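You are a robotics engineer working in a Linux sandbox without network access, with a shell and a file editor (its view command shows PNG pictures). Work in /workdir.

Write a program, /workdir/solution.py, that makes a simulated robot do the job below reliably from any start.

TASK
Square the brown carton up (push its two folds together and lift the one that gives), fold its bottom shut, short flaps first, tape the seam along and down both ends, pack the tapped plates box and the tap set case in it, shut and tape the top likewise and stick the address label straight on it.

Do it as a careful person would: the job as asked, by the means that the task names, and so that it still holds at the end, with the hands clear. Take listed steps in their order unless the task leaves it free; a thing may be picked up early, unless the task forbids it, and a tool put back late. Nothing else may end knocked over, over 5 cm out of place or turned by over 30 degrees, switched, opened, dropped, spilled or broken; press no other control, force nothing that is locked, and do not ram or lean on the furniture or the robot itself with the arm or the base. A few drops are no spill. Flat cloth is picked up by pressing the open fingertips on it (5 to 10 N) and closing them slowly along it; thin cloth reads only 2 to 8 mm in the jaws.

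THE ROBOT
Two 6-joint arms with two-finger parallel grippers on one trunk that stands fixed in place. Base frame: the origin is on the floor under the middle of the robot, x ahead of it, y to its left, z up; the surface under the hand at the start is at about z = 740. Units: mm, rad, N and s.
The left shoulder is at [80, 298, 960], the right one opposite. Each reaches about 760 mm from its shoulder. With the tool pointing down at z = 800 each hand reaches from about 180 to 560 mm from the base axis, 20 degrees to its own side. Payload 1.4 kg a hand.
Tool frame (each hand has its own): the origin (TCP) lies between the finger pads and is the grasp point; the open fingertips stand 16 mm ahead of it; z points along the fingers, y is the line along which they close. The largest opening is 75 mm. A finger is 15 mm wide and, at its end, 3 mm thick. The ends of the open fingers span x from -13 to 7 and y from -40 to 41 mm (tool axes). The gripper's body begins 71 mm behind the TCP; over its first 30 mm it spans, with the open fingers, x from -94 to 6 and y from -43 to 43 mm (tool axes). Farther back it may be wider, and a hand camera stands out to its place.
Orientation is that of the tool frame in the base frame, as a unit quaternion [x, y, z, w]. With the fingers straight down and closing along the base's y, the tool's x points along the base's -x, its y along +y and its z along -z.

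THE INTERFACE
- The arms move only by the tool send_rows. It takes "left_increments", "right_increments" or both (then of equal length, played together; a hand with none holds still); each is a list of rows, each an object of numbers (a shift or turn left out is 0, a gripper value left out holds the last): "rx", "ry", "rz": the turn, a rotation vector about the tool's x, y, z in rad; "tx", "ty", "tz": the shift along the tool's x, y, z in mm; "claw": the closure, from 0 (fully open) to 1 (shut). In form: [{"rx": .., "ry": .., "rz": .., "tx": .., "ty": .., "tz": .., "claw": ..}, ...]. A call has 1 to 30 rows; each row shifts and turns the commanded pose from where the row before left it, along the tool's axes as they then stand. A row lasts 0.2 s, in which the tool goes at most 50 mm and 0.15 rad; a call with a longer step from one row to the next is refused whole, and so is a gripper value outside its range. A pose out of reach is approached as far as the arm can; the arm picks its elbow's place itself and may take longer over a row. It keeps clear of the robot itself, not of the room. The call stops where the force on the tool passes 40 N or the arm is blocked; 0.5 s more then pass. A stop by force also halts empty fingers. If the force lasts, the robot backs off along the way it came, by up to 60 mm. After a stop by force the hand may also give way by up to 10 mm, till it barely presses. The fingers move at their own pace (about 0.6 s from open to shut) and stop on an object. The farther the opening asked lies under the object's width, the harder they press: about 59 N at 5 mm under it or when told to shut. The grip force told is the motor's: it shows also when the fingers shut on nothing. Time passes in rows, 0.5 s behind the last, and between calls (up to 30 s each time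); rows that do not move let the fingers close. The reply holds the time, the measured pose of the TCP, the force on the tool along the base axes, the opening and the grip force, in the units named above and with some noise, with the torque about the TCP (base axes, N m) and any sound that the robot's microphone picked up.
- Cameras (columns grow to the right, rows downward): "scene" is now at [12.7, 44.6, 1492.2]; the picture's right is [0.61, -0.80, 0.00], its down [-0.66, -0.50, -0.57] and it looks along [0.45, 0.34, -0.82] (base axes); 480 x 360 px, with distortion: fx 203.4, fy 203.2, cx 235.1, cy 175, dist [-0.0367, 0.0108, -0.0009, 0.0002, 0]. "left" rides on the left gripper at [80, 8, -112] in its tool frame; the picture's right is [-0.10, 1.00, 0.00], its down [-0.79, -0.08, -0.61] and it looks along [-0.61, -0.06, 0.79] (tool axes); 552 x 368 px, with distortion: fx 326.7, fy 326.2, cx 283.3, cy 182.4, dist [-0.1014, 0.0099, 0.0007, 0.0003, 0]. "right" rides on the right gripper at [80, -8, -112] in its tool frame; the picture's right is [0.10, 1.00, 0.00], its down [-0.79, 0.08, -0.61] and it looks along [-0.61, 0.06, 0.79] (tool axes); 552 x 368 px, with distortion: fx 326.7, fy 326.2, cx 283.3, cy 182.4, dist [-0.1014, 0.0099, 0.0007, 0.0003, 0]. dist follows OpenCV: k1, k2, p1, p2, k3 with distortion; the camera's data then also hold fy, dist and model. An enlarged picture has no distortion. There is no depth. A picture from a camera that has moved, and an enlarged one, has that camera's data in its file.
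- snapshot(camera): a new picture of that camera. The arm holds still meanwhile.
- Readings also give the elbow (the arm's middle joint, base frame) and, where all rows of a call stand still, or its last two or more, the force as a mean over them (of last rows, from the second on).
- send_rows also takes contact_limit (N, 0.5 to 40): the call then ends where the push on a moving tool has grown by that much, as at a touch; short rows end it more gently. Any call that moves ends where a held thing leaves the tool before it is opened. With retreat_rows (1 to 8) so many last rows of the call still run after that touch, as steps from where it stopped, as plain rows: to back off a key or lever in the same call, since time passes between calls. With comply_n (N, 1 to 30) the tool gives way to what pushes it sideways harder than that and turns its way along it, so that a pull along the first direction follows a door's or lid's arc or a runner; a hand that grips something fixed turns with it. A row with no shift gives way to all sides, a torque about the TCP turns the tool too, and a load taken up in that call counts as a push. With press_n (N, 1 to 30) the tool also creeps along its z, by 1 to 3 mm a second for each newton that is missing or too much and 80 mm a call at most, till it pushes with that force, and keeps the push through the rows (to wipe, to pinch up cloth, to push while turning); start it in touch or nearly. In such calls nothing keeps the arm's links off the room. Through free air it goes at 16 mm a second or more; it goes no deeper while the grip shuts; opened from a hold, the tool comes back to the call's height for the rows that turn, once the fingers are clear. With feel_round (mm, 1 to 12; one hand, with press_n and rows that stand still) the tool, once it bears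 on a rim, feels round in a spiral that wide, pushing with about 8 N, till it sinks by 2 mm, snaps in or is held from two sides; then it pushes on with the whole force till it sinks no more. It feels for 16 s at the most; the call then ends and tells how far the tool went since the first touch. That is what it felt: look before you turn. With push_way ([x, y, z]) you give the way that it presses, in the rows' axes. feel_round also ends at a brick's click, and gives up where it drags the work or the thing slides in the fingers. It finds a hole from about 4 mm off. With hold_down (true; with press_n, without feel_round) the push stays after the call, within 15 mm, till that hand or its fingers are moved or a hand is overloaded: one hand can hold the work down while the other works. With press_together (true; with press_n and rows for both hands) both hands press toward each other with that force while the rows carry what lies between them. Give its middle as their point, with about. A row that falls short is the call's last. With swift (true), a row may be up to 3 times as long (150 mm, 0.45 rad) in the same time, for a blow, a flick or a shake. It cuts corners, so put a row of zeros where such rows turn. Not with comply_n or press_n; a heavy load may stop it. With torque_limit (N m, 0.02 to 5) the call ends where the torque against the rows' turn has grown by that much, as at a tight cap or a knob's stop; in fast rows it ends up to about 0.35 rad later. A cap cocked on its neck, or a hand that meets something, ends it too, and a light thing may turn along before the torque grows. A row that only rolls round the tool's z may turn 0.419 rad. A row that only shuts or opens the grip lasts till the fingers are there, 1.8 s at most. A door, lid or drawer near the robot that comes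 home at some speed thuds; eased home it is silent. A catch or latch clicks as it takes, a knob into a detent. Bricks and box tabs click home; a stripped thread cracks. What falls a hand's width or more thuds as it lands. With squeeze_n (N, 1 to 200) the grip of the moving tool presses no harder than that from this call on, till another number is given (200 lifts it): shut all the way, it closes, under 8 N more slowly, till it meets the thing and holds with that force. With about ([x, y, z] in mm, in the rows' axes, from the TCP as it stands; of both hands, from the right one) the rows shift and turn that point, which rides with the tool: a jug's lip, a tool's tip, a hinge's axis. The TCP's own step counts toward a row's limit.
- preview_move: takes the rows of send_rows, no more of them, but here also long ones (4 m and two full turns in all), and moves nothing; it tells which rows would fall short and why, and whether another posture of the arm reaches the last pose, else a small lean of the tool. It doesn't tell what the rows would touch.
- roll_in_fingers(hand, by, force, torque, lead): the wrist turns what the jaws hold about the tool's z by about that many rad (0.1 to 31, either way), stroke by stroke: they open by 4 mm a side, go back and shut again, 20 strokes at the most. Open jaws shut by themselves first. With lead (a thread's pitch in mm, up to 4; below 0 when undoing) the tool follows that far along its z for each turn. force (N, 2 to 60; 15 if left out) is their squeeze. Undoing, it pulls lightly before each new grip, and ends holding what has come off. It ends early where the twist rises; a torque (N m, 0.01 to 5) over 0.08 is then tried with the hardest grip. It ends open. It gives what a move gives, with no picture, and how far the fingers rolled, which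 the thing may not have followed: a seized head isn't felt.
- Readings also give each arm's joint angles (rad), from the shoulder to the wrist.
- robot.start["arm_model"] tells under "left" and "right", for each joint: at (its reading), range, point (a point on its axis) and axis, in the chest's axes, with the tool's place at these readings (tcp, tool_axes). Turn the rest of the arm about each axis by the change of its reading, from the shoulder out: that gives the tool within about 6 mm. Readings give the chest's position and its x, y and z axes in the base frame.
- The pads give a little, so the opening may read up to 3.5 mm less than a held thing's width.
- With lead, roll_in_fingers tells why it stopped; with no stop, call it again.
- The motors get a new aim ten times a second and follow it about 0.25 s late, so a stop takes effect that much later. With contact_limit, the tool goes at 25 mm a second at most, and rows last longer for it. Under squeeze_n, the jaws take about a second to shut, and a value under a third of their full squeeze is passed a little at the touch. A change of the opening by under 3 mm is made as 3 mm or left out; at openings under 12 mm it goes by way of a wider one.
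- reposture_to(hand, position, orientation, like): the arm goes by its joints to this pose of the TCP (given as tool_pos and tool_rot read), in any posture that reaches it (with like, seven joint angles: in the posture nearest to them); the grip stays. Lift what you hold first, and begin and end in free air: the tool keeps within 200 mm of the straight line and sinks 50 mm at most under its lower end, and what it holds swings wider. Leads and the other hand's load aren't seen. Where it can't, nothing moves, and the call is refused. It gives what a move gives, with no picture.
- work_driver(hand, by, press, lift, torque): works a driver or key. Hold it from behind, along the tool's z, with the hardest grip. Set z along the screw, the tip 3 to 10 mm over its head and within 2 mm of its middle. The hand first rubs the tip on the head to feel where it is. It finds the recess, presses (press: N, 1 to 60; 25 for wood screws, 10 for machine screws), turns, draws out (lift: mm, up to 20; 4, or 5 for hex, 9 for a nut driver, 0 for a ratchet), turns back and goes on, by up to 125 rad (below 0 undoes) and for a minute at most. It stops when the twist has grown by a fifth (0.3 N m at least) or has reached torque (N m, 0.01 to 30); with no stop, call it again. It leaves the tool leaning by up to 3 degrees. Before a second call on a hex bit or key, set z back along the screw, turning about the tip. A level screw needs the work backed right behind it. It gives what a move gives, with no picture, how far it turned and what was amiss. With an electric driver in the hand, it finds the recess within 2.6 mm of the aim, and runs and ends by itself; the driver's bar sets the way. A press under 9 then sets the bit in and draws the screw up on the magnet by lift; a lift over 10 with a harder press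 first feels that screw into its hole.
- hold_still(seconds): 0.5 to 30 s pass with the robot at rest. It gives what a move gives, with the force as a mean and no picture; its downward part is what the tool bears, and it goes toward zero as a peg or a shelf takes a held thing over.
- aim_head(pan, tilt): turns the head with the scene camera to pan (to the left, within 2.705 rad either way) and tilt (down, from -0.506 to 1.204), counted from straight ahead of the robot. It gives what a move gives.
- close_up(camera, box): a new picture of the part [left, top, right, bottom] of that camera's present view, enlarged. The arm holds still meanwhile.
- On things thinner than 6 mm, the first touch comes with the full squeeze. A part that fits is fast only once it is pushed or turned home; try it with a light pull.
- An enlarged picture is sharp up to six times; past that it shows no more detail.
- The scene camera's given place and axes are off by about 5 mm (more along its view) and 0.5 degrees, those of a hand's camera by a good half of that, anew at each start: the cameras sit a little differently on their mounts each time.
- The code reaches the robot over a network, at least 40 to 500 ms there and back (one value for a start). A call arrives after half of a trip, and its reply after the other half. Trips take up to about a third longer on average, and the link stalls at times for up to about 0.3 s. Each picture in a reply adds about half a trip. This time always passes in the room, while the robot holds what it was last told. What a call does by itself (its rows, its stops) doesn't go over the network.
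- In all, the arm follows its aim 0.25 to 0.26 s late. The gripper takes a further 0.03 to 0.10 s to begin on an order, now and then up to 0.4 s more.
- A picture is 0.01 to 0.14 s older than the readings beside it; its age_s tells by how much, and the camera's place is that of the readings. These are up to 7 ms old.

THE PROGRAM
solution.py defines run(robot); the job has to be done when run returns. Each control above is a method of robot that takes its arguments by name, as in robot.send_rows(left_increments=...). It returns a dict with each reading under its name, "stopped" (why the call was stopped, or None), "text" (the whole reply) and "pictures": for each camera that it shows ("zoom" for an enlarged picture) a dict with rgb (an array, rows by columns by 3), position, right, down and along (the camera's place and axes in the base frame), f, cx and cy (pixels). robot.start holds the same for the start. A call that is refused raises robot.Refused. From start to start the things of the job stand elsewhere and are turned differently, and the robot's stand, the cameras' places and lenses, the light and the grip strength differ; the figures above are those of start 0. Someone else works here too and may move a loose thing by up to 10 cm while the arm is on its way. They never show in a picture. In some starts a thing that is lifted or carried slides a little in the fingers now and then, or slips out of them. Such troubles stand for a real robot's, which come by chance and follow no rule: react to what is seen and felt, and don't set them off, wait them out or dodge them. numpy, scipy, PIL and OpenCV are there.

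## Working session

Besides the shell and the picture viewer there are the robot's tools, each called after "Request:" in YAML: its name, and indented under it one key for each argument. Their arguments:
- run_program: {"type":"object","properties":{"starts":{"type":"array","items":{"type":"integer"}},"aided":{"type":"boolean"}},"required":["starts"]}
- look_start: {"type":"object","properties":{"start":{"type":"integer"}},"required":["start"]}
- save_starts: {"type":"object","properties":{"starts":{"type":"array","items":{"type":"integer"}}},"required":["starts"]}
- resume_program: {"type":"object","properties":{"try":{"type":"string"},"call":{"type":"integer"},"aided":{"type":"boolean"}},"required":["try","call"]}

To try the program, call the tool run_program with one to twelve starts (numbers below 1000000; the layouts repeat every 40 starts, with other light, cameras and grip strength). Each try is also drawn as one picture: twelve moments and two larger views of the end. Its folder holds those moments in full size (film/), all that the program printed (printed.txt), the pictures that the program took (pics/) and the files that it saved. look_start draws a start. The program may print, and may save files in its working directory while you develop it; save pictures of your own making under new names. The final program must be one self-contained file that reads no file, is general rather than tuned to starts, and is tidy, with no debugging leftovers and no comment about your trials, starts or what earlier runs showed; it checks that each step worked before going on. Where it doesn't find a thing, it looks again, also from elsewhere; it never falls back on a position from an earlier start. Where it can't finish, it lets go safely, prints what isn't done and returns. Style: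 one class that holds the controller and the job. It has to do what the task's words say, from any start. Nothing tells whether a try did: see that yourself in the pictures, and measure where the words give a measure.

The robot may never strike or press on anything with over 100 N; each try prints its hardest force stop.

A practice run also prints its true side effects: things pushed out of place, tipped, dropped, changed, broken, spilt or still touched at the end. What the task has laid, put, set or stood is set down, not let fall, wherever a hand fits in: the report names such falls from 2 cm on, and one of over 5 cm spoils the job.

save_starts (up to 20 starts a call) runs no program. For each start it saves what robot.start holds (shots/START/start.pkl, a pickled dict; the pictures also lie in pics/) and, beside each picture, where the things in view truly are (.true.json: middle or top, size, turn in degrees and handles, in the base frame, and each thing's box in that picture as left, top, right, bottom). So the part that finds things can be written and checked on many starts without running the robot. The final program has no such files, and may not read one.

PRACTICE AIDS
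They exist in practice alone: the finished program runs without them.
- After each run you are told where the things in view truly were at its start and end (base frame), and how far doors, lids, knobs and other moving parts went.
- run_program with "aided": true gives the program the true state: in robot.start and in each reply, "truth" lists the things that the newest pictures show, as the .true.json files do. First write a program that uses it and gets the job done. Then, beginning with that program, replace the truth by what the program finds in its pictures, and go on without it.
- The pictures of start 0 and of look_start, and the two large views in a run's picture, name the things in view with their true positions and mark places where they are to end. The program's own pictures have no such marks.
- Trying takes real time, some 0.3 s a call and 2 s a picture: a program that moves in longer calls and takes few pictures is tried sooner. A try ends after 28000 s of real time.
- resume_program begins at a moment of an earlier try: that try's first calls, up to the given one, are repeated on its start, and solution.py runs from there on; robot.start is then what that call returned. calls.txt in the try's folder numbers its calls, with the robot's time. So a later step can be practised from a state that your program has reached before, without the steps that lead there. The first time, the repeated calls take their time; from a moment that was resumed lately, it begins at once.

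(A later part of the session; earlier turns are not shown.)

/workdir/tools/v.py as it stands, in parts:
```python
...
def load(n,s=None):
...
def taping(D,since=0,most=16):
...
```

View /workdir/view/a.png

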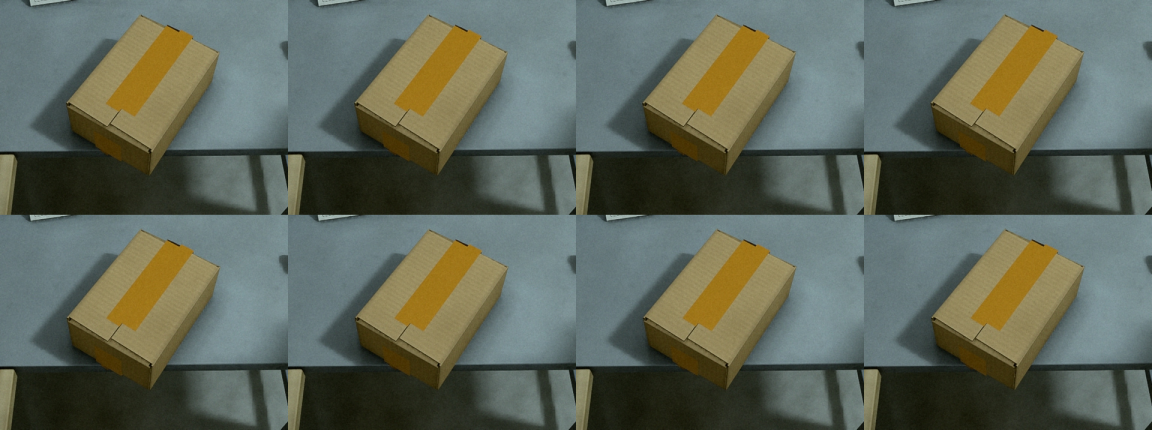

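```bash
cd /workdir && ls && wc -l prog/* && cat build show
```

```text
__pycache__
build
dev
exp
mk
pics
prog
runs
shots
show
solution.py
src
start0
tools
view
  378 prog/10_geometry.py
  171 prog/15_poses.py
  300 prog/20_vision.py
  206 prog/30_motion.py
  182 prog/40_look.py
  125 prog/50_handling.py
  297 prog/60_carton.py
  145 prog/70_tape.py
   35 prog/80_pack.py
   50 prog/85_label.py
   70 prog/90_job.py
 1959 total
#!/usr/bin/env python3
"""build [final] | [-r RUN[_startS] KEY] exp files"""
import sys,glob,pickle,zlib,base64,os,py_compile
os.chdir('/workdir');a=sys.argv[1:]
s=''.join(open(f).read() for f in sorted(glob.glob('prog/*.py')))
open('/tmp/prog.py','w').write(s)
if a!=['final']:
    res,off,key=None,0,None
    if a and a[0]=='-r':
        d=glob.glob('runs/%s*'%a[1])[0] if '_' not in a[1] else 'runs/'+a[1]
        D=pickle.loads(zlib.decompress(open(glob.glob(d+'/**/log.pkl',recursive=True)[0],'rb').read()))
        key=int(a[2]) if a[2].isdigit() else a[2]
        off,state,readings=D['saved'][key];res=base64.b64encode(zlib.compress(pickle.dumps((state,readings)))).decode()
        print('resume',os.path.basename(d),off);a=a[3:]
    s+='\n\nRESUME, OFFSET, FIRST = %r, %d, %r\n'%(res,off,key)+open('dev/dev.py').read()+''.join(open(f).read() for f in a)
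open('solution.py','w').write(s);py_compile.compile('solution.py',doraise=True)
#!/usr/bin/env python3
import sys,re,glob
s=''.join(open(f).read() for f in sorted(glob.glob('/workdir/prog/*.py')))
for n in sys.argv[1:]:
    for m in re.finditer(r'^( *)def %s\('%n,s,re.M):
        print(re.compile(r'.*?\n(?=\n*(?:^ {0,%d}\S|\Z))'%len(m.group(1)),re.S|re.M).match(s,m.start()).group(0))
```

```bash
cd /workdir && cat tools/v.py && cat exp/d5.py && cat exp/mid.py && cat exp/x.py
```

```text
import sys,json,pickle,glob,os,zlib,time
exec(compile(''.join(open(f).read() for f in sorted(glob.glob('/workdir/prog/*.py'))),'/tmp/prog.py','exec'))
open('/tmp/prog.py','w').write(''.join(open(f).read() for f in sorted(glob.glob('/workdir/prog/*.py'))))
np.set_printoptions(precision=1,suppress=True,linewidth=200)
def rundirs(n): return sorted(glob.glob('/workdir/runs/%03d_*'%n),key=lambda d:int(d.split('start')[1]))
def load(n,s=None):
    d=n if isinstance(n,str) else rundirs(n)[0] if s is None else '/workdir/runs/%03d_start%d'%(n,s)
    D=pickle.loads(zlib.decompress(open(d+'/log.pkl','rb').read()))
    for q in D['pics']:
        if len(q['things'].get('gun',()))==3: q['things']['gun']=np.r_[q['things']['gun'],0]
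        for n in ITEMS:
            if len(q['things'].get(n,()))==3: q['things'][n]=np.r_[q['things'][n],0,0,0]
        if q['rgb'].ndim<3: q['rgb']=cv2.imdecode(q['rgb'],1)[...,::-1].copy()
    return D
def tile(ims,cols,out='/workdir/view/a.png',scale=1):
    ims=[i['rgb'] if isinstance(i,dict) else i for i in ims]
    ims=[np.uint8(i*255) if i.dtype==bool else np.uint8(np.clip(i,0,255)) for i in ims]
    H=max(i.shape[0] for i in ims);W=max(i.shape[1] for i in ims)
    M=np.zeros((((len(ims)+cols-1)//cols)*H,cols*W,3),np.uint8)
    for k,i in enumerate(ims): M[k//cols*H:k//cols*H+i.shape[0],k%cols*W:k%cols*W+i.shape[1]]=i if i.ndim==3 else i[...,None]
    cv2.imwrite(out,cv2.resize(M[:,:,::-1],None,fx=scale,fy=scale,interpolation=cv2.INTER_AREA if scale<1 else cv2.INTER_CUBIC))
def draw(p,solid,im=None,col=(0,255,255),hid=True):
    im=p['rgb'].copy() if im is None else im
    if hid: cv2.drawContours(im,cv2.findContours(np.uint8(p['hidden']),cv2.RETR_LIST,cv2.CHAIN_APPROX_NONE)[0],-1,(255,0,255),1)
    for c in (corners(solid) if solid else []): cv2.polylines(im,[cv2.convexHull(np.int32(np.clip(project(p,c),-9999,9999)*16))],True,col,1,cv2.LINE_AA,4)
    return im
def packer(D,key='end'):
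    n,state,readings=D['saved'][key];p=Packer(type('S',(),{'start':readings}));p.__dict__.update(pickle.loads(state));return p
def layout(s):
    T={}
    for f in glob.glob('/workdir/shots/%d/pics/*.true.json'%s):
        for t in json.load(open(f))['things']: T[t['name'].replace('brown carton ','')]=t
    return T
def rect(p,F,hx,hy,s=3,grid=10):
    U,V=np.meshgrid(np.arange(-hx,hx,1/s),np.arange(hy,-hy,-1/s));uv=project(p,at(F,np.stack([U,V,0*U],-1))).astype(np.float32)
    im=cv2.remap(p['rgb'],uv[...,0],uv[...,1],cv2.INTER_CUBIC)
    if grid:
        g=im.copy();g[(hy%grid)*s::grid*s]=g[:,(hx%grid)*s::grid*s]=(0,255,255);g[hy*s]=g[:,hx*s]=(255,0,0);im=cv2.addWeighted(im,.7,g,.3,0)
    return im
def spots(P,cols=4,scale=.6):
    ims=[]
    for q in P:
        im=draw(q,None)
        for name,state,fit,*_ in q.get('spots',[]): draw(q,shape(name,state),im);cv2.putText(im,'%s %.2f'%(q['n'],fit),(5,25),0,.8,(255,0,0),2)
        ims.append(im)
    tile(ims,cols,scale=scale)
def trace(D,who,hands=(L,R),F=np.eye(4),most=14,skip=0):
    n=0
    for i,l in enumerate(D['log']):
        if who in l['who'] and l['control'] in('send_rows','hold_still'):
            n+=1
            if n<=skip: continue
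            if n>most+skip: break
            print(i+1+D['offset'],l['who'][-1],*['%s %s d%s F%s o%.0f'%(h[0],at(inv(F)@l['tool'][h],TIP),(at(l['aim'][h],TIP)-at(l['tool'][h],TIP))@F[:3,:3],(vec(*l[h+'_wrist_force'])@F[:3,:3]).round(),l[h+'_opening']) for h in hands])
def tc(l):
    T={t['name'].replace('brown carton ',''):t for t in l.get('truth') or []}
    w=[abs(T[k]['now']-180*(k[0]=='b')) for k in ('left wall','right wall','back wall') if k in T]
    for a,b in (('left wall','right wall'),('brown carton','back wall')):
        if a in T and b in T: return '%s y%s t%s w%s'%(np.add(T[a]['centre'],T[b]['centre'])/2,'brown carton' in T and wrapped(T['brown carton']['yaw']+90,180),T.get('brown carton',{}).get('tilt'),np.round(w[:1],1))
    return 'w%s'%w[:1]
def trace(D,who,hands=(L,R),F=np.eye(4),most=14,skip=0,since=0):
    n=0
    for i,l in enumerate(D['log']):
        if who in l['who'] and l['control'] in('send_rows','hold_still') and i+1+D['offset']>=since:
            n+=1
            if n<=skip: continue
            if n>most+skip: break
            I=lambda v:str(np.round(v).astype(int).tolist()).replace(', ',' ')
            print(i+1+D['offset'],l['who'][-1],*['%s%s d%s F%s o%.0f'%(h[0],I(at(inv(F)@l['tool'][h],TIP)),I((at(l['aim'][h],TIP)-at(l['tool'][h],TIP))@F[:3,:3]),I(vec(*l[h+'_wrist_force'])@F[:3,:3]),l[h+'_opening']) for h in hands],tc(l))
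def taping(D,since=0,most=16):
    n=0;st=None
    for i,l in enumerate(D['log']):
        k=i+1+D['offset']
        if k<since or 'roll' not in l['who']: continue
        if st is None: st=[q for q in D['pics'] if q['n']<k][-1]['things']['carton'];F=lid(st);print(st[:3])
        G=l['tool'][R]@inv(TAPING_GRIP);A=l['aim'][R]@inv(TAPING_GRIP);I=lambda v:str(np.round(v).astype(int).tolist()).replace(', ',' ')
        T={t['name']:t for t in l.get('truth') or []};g=T.get('red tape gun')
        print(k,'roller',I(at(inv(F),G[:3,3])),'d',I((A-G)[:3,3]@F[:3,:3]),'F',I(vec(*l['right_wrist_force'])@F[:3,:3]),'handle err',g and I((g['handles'][0]-at(G,(-235,33,0)))@F[:3,:3]),l.get('heard') or '',tc(l)[:22])
        n+=1
        if n>=most: break
def lifting(D,most=12):
    for n in [i+1+D['offset'] for i,l in enumerate(D['log']) if 'lift_fold' in l['who'] and 'lift_fold' not in D['log'][i-1]['who']]:
        st=[q for q in D['pics'] if q['n']<n][-1]['things']['carton'];F=on_table(st);o=[]
        for l in D['log'][n-2-D['offset']:][:most+2]:
            if o and 'lift_fold' not in l['who']: break
            o.append('z%.1f F%.0f %s'%(at(inv(F)@l['tool'][R],TIP)[2],norm(vec(*l['right_wrist_force'])),tc(l).split(' ')[-1]))
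        print(n,' | '.join(o))
def with_edge(D):
    p=packer(D);n=D['saved'][1][0]
    if p.misleading is not None: return p
    o=[q for q in D['pics'] if q['n']<=n and D['log'][q['n']-1]['who'][-5:-3]==['survey','overview']][-1];p.edge=table_edge(o)
    table=[(pose((p.edge + 1005, 0, TABLE)), vec(1000, 2000, 0))] + carton_solid(packer(D,1).things['carton'])
    p.misleading=np.r_[p.drawings,np.pad(on_plane(o,np.argwhere(colour_mask(o,'carton',p.grey)&~silhouette(o,table,4))[:,::-1],pose(UP*TABLE)),((0,0),(0,1)))];return p
I=lambda v:str(np.round(v).astype(int).tolist()).replace(', ',' ')
def folds(D,who='crease_short',most=40):
    n=0
    for i,l in enumerate(D['log']):
        if who in l['who'] and l['control'] in('send_rows','hold_still') and ('fold' in l['who'] or l['who'][-2]==who):
            T={t['name'].replace('brown carton ',''):t for t in l.get('truth') or []};M=rz(57);F=pose((405,-35,TABLE),M)
            print(i+1+D['offset'],l['who'][-3][:4],*['%s%s d%s'%(h[0],I(at(inv(F)@l['tool'][h],TIP)),I((at(D['log'][min(i+1,len(D['log'])-1)]['aim'][h],TIP)-at(l['tool'][h],TIP))@M)) for h in SIDE],[round(t['now']) for k,t in T.items() if 'flap' in k and t['now']>3],tc(l)[:20]);n+=1
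            if n>=most: break
def experiment(p):
    first=FIRST or 0;bad=[]
    for k,(task,step) in list(enumerate(p.steps()))[first:LAST]:
        ENDS[:]=['bottom']*(k in (4,5,6))+['top']*(k in (11,12,13))
        def logged():
            try: step()
            except Exception as e:
                bad.append('%d#%d %s'%(k+1,len(LOG)+OFFSET,str(e)[:45]))
                print('  #%d'%(len(LOG)+OFFSET),*['%s:%d' % (f.name, f.lineno) for f in traceback.extract_tb(e.__traceback__)[1:]],tcarton());raise
        ok=p.attempt(logged)
        p.checkpoint(k+1)
        if k==0: errors(p)
        else: print('key',k+1,'#%d'%(len(LOG)+OFFSET),tcarton(),tlabel() if k>13 else '')
        if not ok: break
    say('DONE' if ok else 'FAILED '+task,bad)
LAST=99

_experiment=experiment
def experiment(p):
    for n in GONE: p.things.pop(n,None)
    for h in SIDE:
        p.sent[h]=p.read_pose(h);p.renew_aim(h)
    _experiment(p)
K=0;OFF=pose((-15,35,0),rz(-25));LAST=14
```

```bash
cd /workdir && cat prog/70_tape.py prog/50_handling.py
```

```text
    # Taping

    def gun_rest(self, way=lambda state: []):
        """A place for the gun in the hand beside the work, turned so that the hand can take it either way round,
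        and can go through the poses that way gives for it."""
        others = self.obstacles('carton') + [(on_table(self.work_spot()), vec(170, 130, 100))]

        def merit(state):
            now, *later = (min(self.slack(R, shifted(gun_frame(state) @ grip, UP * height)) for height in (0, 80))
                           for grip in (self.held[R][1], TAPING_GRIP, *CARRYING_GRIPS[:2]))
            now = min(now, gap(balls_of(bulk('gun', state), 40), others) - 15, *(self.slack(R, T) for T in way(state)))
            return min(now, 3), min(now, *later)

        return max((vec(x, y, yaw, 0) for x in (400, 430, 460) for y in (-330, -355, -380) for yaw in range(-60, 181, 10)),
                   key=merit)

    def find_gun(self):
        """The gun's state. If it has fallen badly, it is first brought to lie in the open, right side up."""
        for _ in range(6):
            try:
                state = self.find('gun', [(0,), (180,)])
            except RuntimeError:
                state = self.find('gun', [(-90,), (90,)])
            if on_edge(state):
                self.drag(R, 'gun', state[2] + vec(1, -1) * state[ROLL])
            elif not self.freed(R, 'gun', TURNING_GRIPS if state[ROLL] else CARRYING_GRIPS):
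                if not state[ROLL]:
                    return state
                self.turn_gun_over()
        raise RuntimeError('the gun does not come to lie right')

    def turn_gun_over(self):
        """Lifts the gun by its handle in a light grip, so that it swings nose down, and lays it down the other way."""
        def way(state):
            return [shifted(gun_frame(state) @ pose(rot=ry(55 * part)) @ gun_grip(-20, hanging * part, end), -UP * 4 * part)
                    for part in np.linspace(1, 0, 6)]

        self.pick(R, 'gun', TURNING_GRIPS, 10)
        end = 0 if self.held[R][1][1, 1] > 0 else 180
        self.move({R: [eased(R, shifted(self.aim(R), UP * height)) for height in (80, 160, 240)]}, 60)
        self.grip(R, 0)
        hanging = min(range(40, 141, 5), key=lambda pitch: (self.tool(R) @ inv(gun_grip(-20, pitch, end)))[2, 0])
        self.held[R] = 'gun', gun_grip(-20, 0, end)
        state = self.gun_rest(way)
        self.held[R] = 'gun', gun_grip(-20, hanging, end)
        self.travel(R, shifted(way(state)[0], UP * 35))
        self.move({R: way(state)[0]}, 40)
        self.grip(R, 0, 10)
        self.move({R: way(state)}, 50)
        self.release(R, state)

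    def take_gun(self):
        """Takes the gun for taping. Where the wrist cannot turn that far as the gun lies, it is laid anew."""
        for _ in range(3):
            state = self.find_gun()
            if self.gun_home is None:
                self.gun_home = state
            if self.grip_room(R, 'gun', state, TAPING_GRIP) > 10:
                break
            self.pick(R, 'gun', CARRYING_GRIPS)
            self.put(R, self.gun_rest())
        self.pick(R, 'gun', [TAPING_GRIP])

    def return_gun(self):
        for _ in range(4):
            state = self.find_gun()
            if norm((state - self.gun_home)[:2]) < 18 and abs(wrapped(state[2] - self.gun_home[2])) < 8:
                return
            both = [grip for grip in CARRYING_GRIPS
                    if min(self.grip_room(R, 'gun', place, grip) for place in (state, self.gun_home)) > 4]
            self.pick(R, 'gun', both or CARRYING_GRIPS)
            self.put(R, self.gun_home if both else self.gun_rest())
        raise RuntimeError('the gun does not come back to its place')

    def run_tape(self, press):
        """Rolls the tape up one end of the carton, along the seam and down the other end, and cuts it."""
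        def gun(along, height, slope, ahead=0, down=0):
            return self.holding(R, gun_on(state, along, height, slope), rz(state[2]) @ (0, ahead, -down))

        def roll(*stations, speed=30):
            """Gives how far along the seam and how high the roller has got."""
            self.heard = ''
            self.move({R: [gun(*station) for station in stations]}, speed)
            return (inv(lid(state)) @ self.tool(R) @ inv(self.held[R][1]))[1:3, 3]

        wall = HALF_LENGTH + CARD / 2 + ROLLER
        state = self.approach('carton', lambda state: {L: seam_hold(state, 65)}, 50)
        self.move({L: seam_hold(state, 40, 2)}, 40)
        self.bear_down(L, lambda force: seam_hold(state, 3, force), 20)
        self.travel(R, gun(-wall - 20, 0, 96))
        roll((-wall - 20, -58, 96), speed=80)
        roll((-wall, -58, 96, 7.5))
        roll((-wall, -12, 96, 7.5))
        lag = -88 - roll((-wall, -2, 96, 1), (-wall, 32, 96), (-88, 32, 95))[0]
        _, level = roll((lag - 88, 32, 95), (lag - 88, ROLLER, 95), (lag - 92, ROLLER, 95, 0, 9))
        if level < -3:
            raise RuntimeError('the roller does not get onto the carton')
        roll((lag - 45, level, 95, 0, press))
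        self.move({L: [seam_hold(state, 0), shifted(seam_hold(state, 45), rz(state[2]) @ LEFT * 40)]}, 80)
        self.travel(L, side_hold(state, 35), 24)
        self.move({L: side_hold(state, 0)}, 40)
        self.bear_down(L, lambda force: side_hold(state, 0, force), 24)
        lag = 85 - roll((0, level, 85, 0, press), (50, level, 65, 0, press), (85, level, 54, 0, press))[0]
        roll((lag + 104, level, 47, 0, press), (lag + 112, level - 2, 45, 0, 3))
        for out in (12, 22, 32):
            if roll((wall + out, level - 8, 43), (wall + out, level - 28, 43))[1] < level - 15:
                break
        else:
            raise RuntimeError("the roller does not get over the carton's edge")
        face = roll((wall, level - 28, 43, -2))[0]
        end = 2 * level - 95 - roll((face, level - 27, 43, -6.5))[1]
        roll((face, end, 43, -6.5), speed=20)
        for slope in (50, 58, 66, 74):
            roll((face, end, slope, -3))
            if 'snap' in self.heard:
                break
        roll((wall + 35, -58, 55), (wall + 35, 45, 55), speed=80)
        self.move({L: [side_hold(state, 0), side_hold(state, 35)]}, 60)
        state[UPPER] = 90
        self.stand_clear(L)

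    def tape(self):
        lower = self.things['carton'][LOWER]
        for press in (7.5, 9.5, 10.5):
            self.find('carton', [form(upper=(fold, fold, 90, 90), lower=lower) for fold in (LONG_REST, 90)])
            shut = self.taped()
            self.things['carton'][UPPER][:2] = 90 if shut else LONG_REST
            if shut:
                return
            self.take_gun()
            self.run_tape(press)
            self.put(R, self.gun_rest())
        raise RuntimeError('the tape has a gap')

    def taped(self):
        """Whether tape lies along the whole seam and down both ends. A hand's camera looks at the far end."""
        state = self.at_work()
        top = lid(state)
        near, far = (at(top, [(0, end * 104, -depth) for depth in (12, 30, 48)]) for end in (1, -1))
        seam = at(top, [(0, along, 0) for along in range(-90, 91, 15)])
        if not tape_shows(self.view(corners(carton_solid(state))), self.grey, np.r_[near, seam], top[:3, 0]):
            return False
        self.travel(R, end_outlook(state), 75)
        return tape_shows(self.picture(R), self.grey, far, top[:3, 0])

    # Picking and placing

    def pick(self, hand, name, grips, squeeze=200):
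        """Lifts a thing by the handiest of some grips, and gives the state in which it lay."""
        def above(state):
            nonlocal grip
            grip = max(grips, key=lambda grip: self.grip_room(hand, name, state, grip))
            if self.grip_room(hand, name, state, grip) < np.clip(expected - 3, -10, 3):
                raise RuntimeError(f'there is no room to grip the {name}')
            return {hand: shifted(frame(name, state) @ grip @ pose((30, 0, 0)), UP * 80)}

        width, grip = GRIP_WIDTH[name], None
        opening = min(width + 30, 72)
        expected = max(self.grip_room(hand, name, self.things[name], grip) for grip in grips)
        for _ in range(3):
            F = frame(name, self.approach(name, above, 75, hand))
            self.move({hand: [eased(hand, shifted(F @ grip, UP * 45)), F @ grip]}, 70, {hand: opening})
            if 0.45 * width < self.grip(hand, 0, squeeze) < width + 3:
                self.held[hand] = name, grip
                state = self.things.pop(name)
                self.lifted[hand] = self.holding(hand, shifted(F, UP * 42))
                self.move({hand: self.lifted[hand]}, 90)
                return state
            self.grip(hand, opening)
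            self.move({hand: eased(hand, shifted(F @ grip, UP * 60))})
            self.find(name)
        raise RuntimeError(f'the {name} cannot be gripped')

    def grip_room(self, hand, name, state, grip):
        T = frame(name, state) @ grip
        return min(self.room(hand, [shifted(T, UP * height) for height in (0, 8, 55)], GRIP_WIDTH[name] + 20,
                             self.obstacles(name)), 16)

    def freed(self, hand, name, grips):
        """Whether a thing had too little room for any of some grips, and has been dragged into the open."""
        cramped = max(self.grip_room(hand, name, self.things[name], grip) for grip in grips) < 4
        return cramped and self.drag(hand, name, range(0, 360, 20))

    def drag(self, hand, name, bearings):
        """Draws a thing by shut fingertips on its top along the freest of some bearings, if they get there."""
        def room_along(way):
            x, y, _ = top + way
            return (sum(min(gap(balls + np.r_[way * part, 0], others), 50) for part in (0.2, 0.5, 1))
                    + 3 * min(x - self.edge - 50, y + 420, 0) + min(400 - norm((top + way - base(hand))[:2]), 0))

        solid, others = bulk(name, self.things[name]), self.obstacles(name)
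        balls, middle = balls_of(solid), solid[-1][0][:3, 3]
        top = np.r_[middle[:2], balls[norm(balls[:, :2] - middle[:2]) < 18, 2].max()]
        way = max((rz(angle) @ AHEAD * 80 for angle in bearings), key=room_along)
        rots = [axes(rz(toward) @ (sin(lean), 0, -cos(lean)), rz(spin) @ AHEAD)
                for lean in (3, 10, 17) for toward in range(0, 360, 45) for spin in range(60, 301, 30)]
        rooms = [min(self.room(hand, [tip_pose(top + by, rot) for by in (UP * 40, 0, way)], 0, others), 14) for rot in rots]
        if max(rooms) < 0:
            return False
        T = tip_pose(top, rots[np.argmax(rooms)])
        self.travel(hand, shifted(T, UP * 40), 0)
        for height in range(18, -37, -6):
            self.move({hand: shifted(T, UP * height)}, 40)
            if self.readings[hand + '_wrist_force'][2] > 11:
                break
        self.move({hand: shifted(self.aim(hand), way)}, 30)
        self.relax(hand)
        self.move({hand: eased(hand, shifted(self.aim(hand), UP * 50))})
        self.things[name] = self.things[name] + np.pad(way[:2], (0, len(self.things[name]) - 2))
        return True

    def holding(self, hand, F, force=(0, 0, 0)):
        """The command that puts the frame of what a hand holds at F, pushing there with a force."""
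        name, grip = self.held[hand]
        weight = (at(F, GUN_MIDDLE), UP * GUN_WEIGHT) if name == 'gun' else (F[:3, 3], UP * ITEM_WEIGHT)
        return loaded(hand, F @ grip, weight, (F[:3, 3], vec(*force)))

    def lower(self, hand, F):
        """Lowers what a hand holds into a frame just below, or till it is felt to bear on something."""
        for T in [self.holding(hand, shifted(F, UP * height)) for height in (32, 24, 16, 8)] + [F @ self.held[hand][1]]:
            if self.readings[hand + '_wrist_force'][2] < 14:
                self.move({hand: T}, 40)

    def put(self, hand, state):
        F = frame(self.held[hand][0], state)
        self.travel(hand, self.holding(hand, shifted(F, UP * 40)))
        self.lower(hand, F)
        self.release(hand, state)

    def release(self, hand, state):
        self.grip(hand, self.opening(hand) + 20)
        self.things[self.held.pop(hand)[0]] = state
        self.move({hand: shifted(self.aim(hand), UP * 55)})

    def parking_place(self, name, zone):
        """A place at the left for the item in the left hand, clear of a zone of balls; nearer if it is packed sooner."""
        others, wanted = self.obstacles(), 300 + 200 * list(ITEMS).index(name)

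        def merit(state):
            solid = shape(name, state)
            return min(gap(zone, solid) - 30, gap(balls_of(solid), others) - 30,
                       self.grip_room(L, name, state, self.held[L][1])) - abs(state[1] - wanted) / 200

        return max((vec(x, y, yaw, 0, 0, 0) for y in range(300, 541, 40) for x in (360, 400, 440) for yaw in (0, 180)),
                   key=merit)

    def find_item(self, name):
        """An item's state. If it has fallen onto something, it is first drawn or lifted off that."""
        self.stand_clear()
        for _ in range(5):
            if name in self.things and self.still_there(name):
                break
            self.things.pop(name, None)
            state = self.find(name, LEVEL_RESTS + LEANING_RESTS, (12, 12))
            level = min(LEVEL_RESTS, key=lambda rest: norm(state[3:] - rest))
            if norm(state[3:] - level) > 13:
                self.drag(L, name, range(0, 360, 20))
                del self.things[name]
            elif self.find(name, [level])[LIFT]:
                self.park(name, balls_of(carton_solid(self.things['carton'])))
        return self.find(name)

    def park(self, name, zone):
        grips = [item_grip(name, end, offset, pitch)
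                 for offset in (0, 20, -20) for pitch in (0, 15, -15, 30) for end in (0, 180)]
        if self.freed(L, name, grips):
            self.find(name)
        self.pick(L, name, grips, ITEM_SQUEEZE)
        self.put(L, self.parking_place(name, zone))
```

```bash
cd /workdir; cat > /tmp/a.py <<'E'
exec(open('/workdir/tools/v.py').read())
D=load(119,144);taping(D,596,45)
E
python3 /tmp/a.py
```

```text
[404.2 -34.3  55.6]
618 roller [0 -136 -54] d [14 -9 67] F [1 -1 -2] handle err [10 -9 -2]  w[87.4]
619 roller [4 -104 -54] d [10 -41 8] F [1 -10 -4] handle err [8 -14 -2] rip w[87.4]
620 roller [2 -105 -11] d [-13 92 -19] F [0 -7 -4] handle err [8 -15 -2] rip, snap, rip w[87.4]
621 roller [-1 -87 34] d [-11 74 -18] F [2 -1 -3] handle err [8 -11 -3]  w[87.4]
622 roller [-2 -90 10] d [18 -7 35] F [0 0 6] handle err [9 -10 1]  w[87.4]
623 roller [5 -63 11] d [-20 -41 -14] F [2 -2 5] handle err [9 -11 0] rip w[87.4]
634 roller [5 27 12] d [-16 -83 -12] F [1 0 5] handle err [7 -13 -1] rip, rip, rip, rip, rip w[87.3]
635 roller [-1 82 12] d [-18 -40 -19] F [0 0 3] handle err [7 -13 -1] rip w[87.3]
636 roller [-4 125 -3] d [-5 -27 -3] F [0 0 -4] handle err [6 -11 -4]  w[87.3]
637 roller [-1 128 -14] d [5 -10 24] F [1 -1 -4] handle err [7 -11 -3]  w[87.3]
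638 roller [-2 114 -16] d [5 6 12] F [-1 2 -5] handle err [6 -8 -3]  w[87.4]
639 roller [-5 111 -16] d [-2 -20 20] F [-1 8 -4] handle err [8 -7 -2]  w[87.4]
640 roller [-3 111 -57] d [-30 -58 83] F [0 7 -3] handle err [7 -7 0]  w[87.4]
641 roller [2 114 -55] d [-36 -61 39] F [-2 5 -3] handle err [7 -8 -3] snap w[87.4]
642 roller [0 151 48] d [-9 -72 -83] F [-1 0 -5] handle err [8 -10 -5]  w[87.3]
672 roller [1 -137 -54] d [13 -8 66] F [0 0 -4] handle err [9 -11 1]  [416.5 -34.  787. ] yF
673 roller [4 -104 -54] d [11 -42 9] F [1 -9 -3] handle err [7 -15 1] rip [416.5 -34.  787. ] yF
674 roller [2 -105 -10] d [-13 92 -20] F [1 -8 -6] handle err [8 -14 0] snap, rip [416.5 -34.  787. ] yF
675 roller [1 -88 34] d [-12 75 -18] F [1 -1 -4] handle err [9 -11 -1]  [416.5 -34.  787. ] yF
676 roller [-3 -92 8] d [18 -6 37] F [-2 -1 6] handle err [10 -8 3]  [416.5 -34.  787. ] yF
677 roller [8 -69 9] d [-22 -35 -12] F [1 -3 9] handle err [8 -12 2] rip [416.5 -34.  787. ] yF
687 roller [5 23 9] d [-23 -79 -18] F [1 -1 7] handle err [7 -12 1] rip, rip, rip, rip [416.5 -34.  787. ] yF
688 roller [0 81 9] d [-30 -36 -26] F [0 -1 6] handle err [7 -12 0] rip, rip [416.5 -34.  787. ] yF
689 roller [-3 125 -4] d [-12 -22 -12] F [-1 0 -3] handle err [8 -10 -3]  [416.5 -34.  787. ] yF
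690 roller [0 126 -17] d [4 -8 25] F [0 0 -4] handle err [8 -10 -2]  [416.5 -34.  787. ] yF
691 roller [-3 113 -19] d [6 7 13] F [2 3 -4] handle err [7 -7 -2]  [416.5 -34.  787. ] yF
692 roller [-6 109 -18] d [-1 -19 21] F [-1 7 -4] handle err [8 -6 1]  [416.5 -34.  787. ] yF
693 roller [-3 110 -59] d [-30 -58 84] F [0 6 -3] handle err [8 -6 1]  [417. -34. 787.] yFals
694 roller [3 113 -58] d [-37 -61 40] F [0 5 -2] handle err [7 -7 -1] snap [417. -34. 787.] yFals
695 roller [1 150 47] d [-10 -73 -83] F [0 -1 -5] handle err [8 -10 -3]  [417. -34. 787.] yFals
725 roller [1 -137 -54] d [13 -9 67] F [1 -1 -4] handle err [11 -9 0]  [417. -34. 787.] yFals
726 roller [4 -104 -54] d [11 -43 8] F [0 -8 -4] handle err [7 -14 1] rip [417. -34. 787.] yFals
727 roller [2 -105 -9] d [-14 91 -21] F [1 -7 -5] handle err [8 -14 -1] snap, rip [417. -34. 787.] yFals
728 roller [0 -87 34] d [-11 73 -18] F [1 -1 -4] handle err [10 -11 -2]  [417. -34. 787.] yFals
729 roller [-5 -94 9] d [20 -5 36] F [-1 -1 7] handle err [10 -9 3]  [417. -34. 787.] yFals
730 roller [5 -73 9] d [-20 -33 -12] F [-1 -1 9] handle err [9 -12 2] rip, rip [417. -34. 787.] yFals
739 roller [3 23 9] d [-25 -81 -20] F [2 -1 7] handle err [8 -13 1] rip, rip, rip, rip [417. -34. 787.] yFals
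740 roller [-3 79 9] d [-32 -33 -30] F [0 -1 7] handle err [8 -13 0] rip, rip [417. -34. 787.] yFals
741 roller [-6 124 -4] d [-13 -20 -16] F [-1 0 -5] handle err [8 -10 -3]  [417. -34. 787.] yFals
742 roller [-2 126 -17] d [6 -8 25] F [0 0 -4] handle err [8 -10 -2]  [417. -34. 787.] yFals
743 roller [-3 112 -16] d [6 7 11] F [-1 3 -5] handle err [8 -7 -2]  [417. -34. 787.] yFals
744 roller [-5 109 -17] d [-2 -20 20] F [1 8 -4] handle err [9 -6 0]  [417. -34. 787.] yFals
745 roller [-4 110 -58] d [-29 -58 83] F [0 8 -2] handle err [9 -6 1]  [417. -34. 787.] yFals
746 roller [2 113 -55] d [-36 -62 38] F [1 4 -4] handle err [8 -8 -1] snap [417. -34. 787.] yFals
747 roller [0 149 48] d [-9 -72 -84] F [-1 0 -5] handle err [9 -10 -3]  [417. -34. 787.] yFals
```

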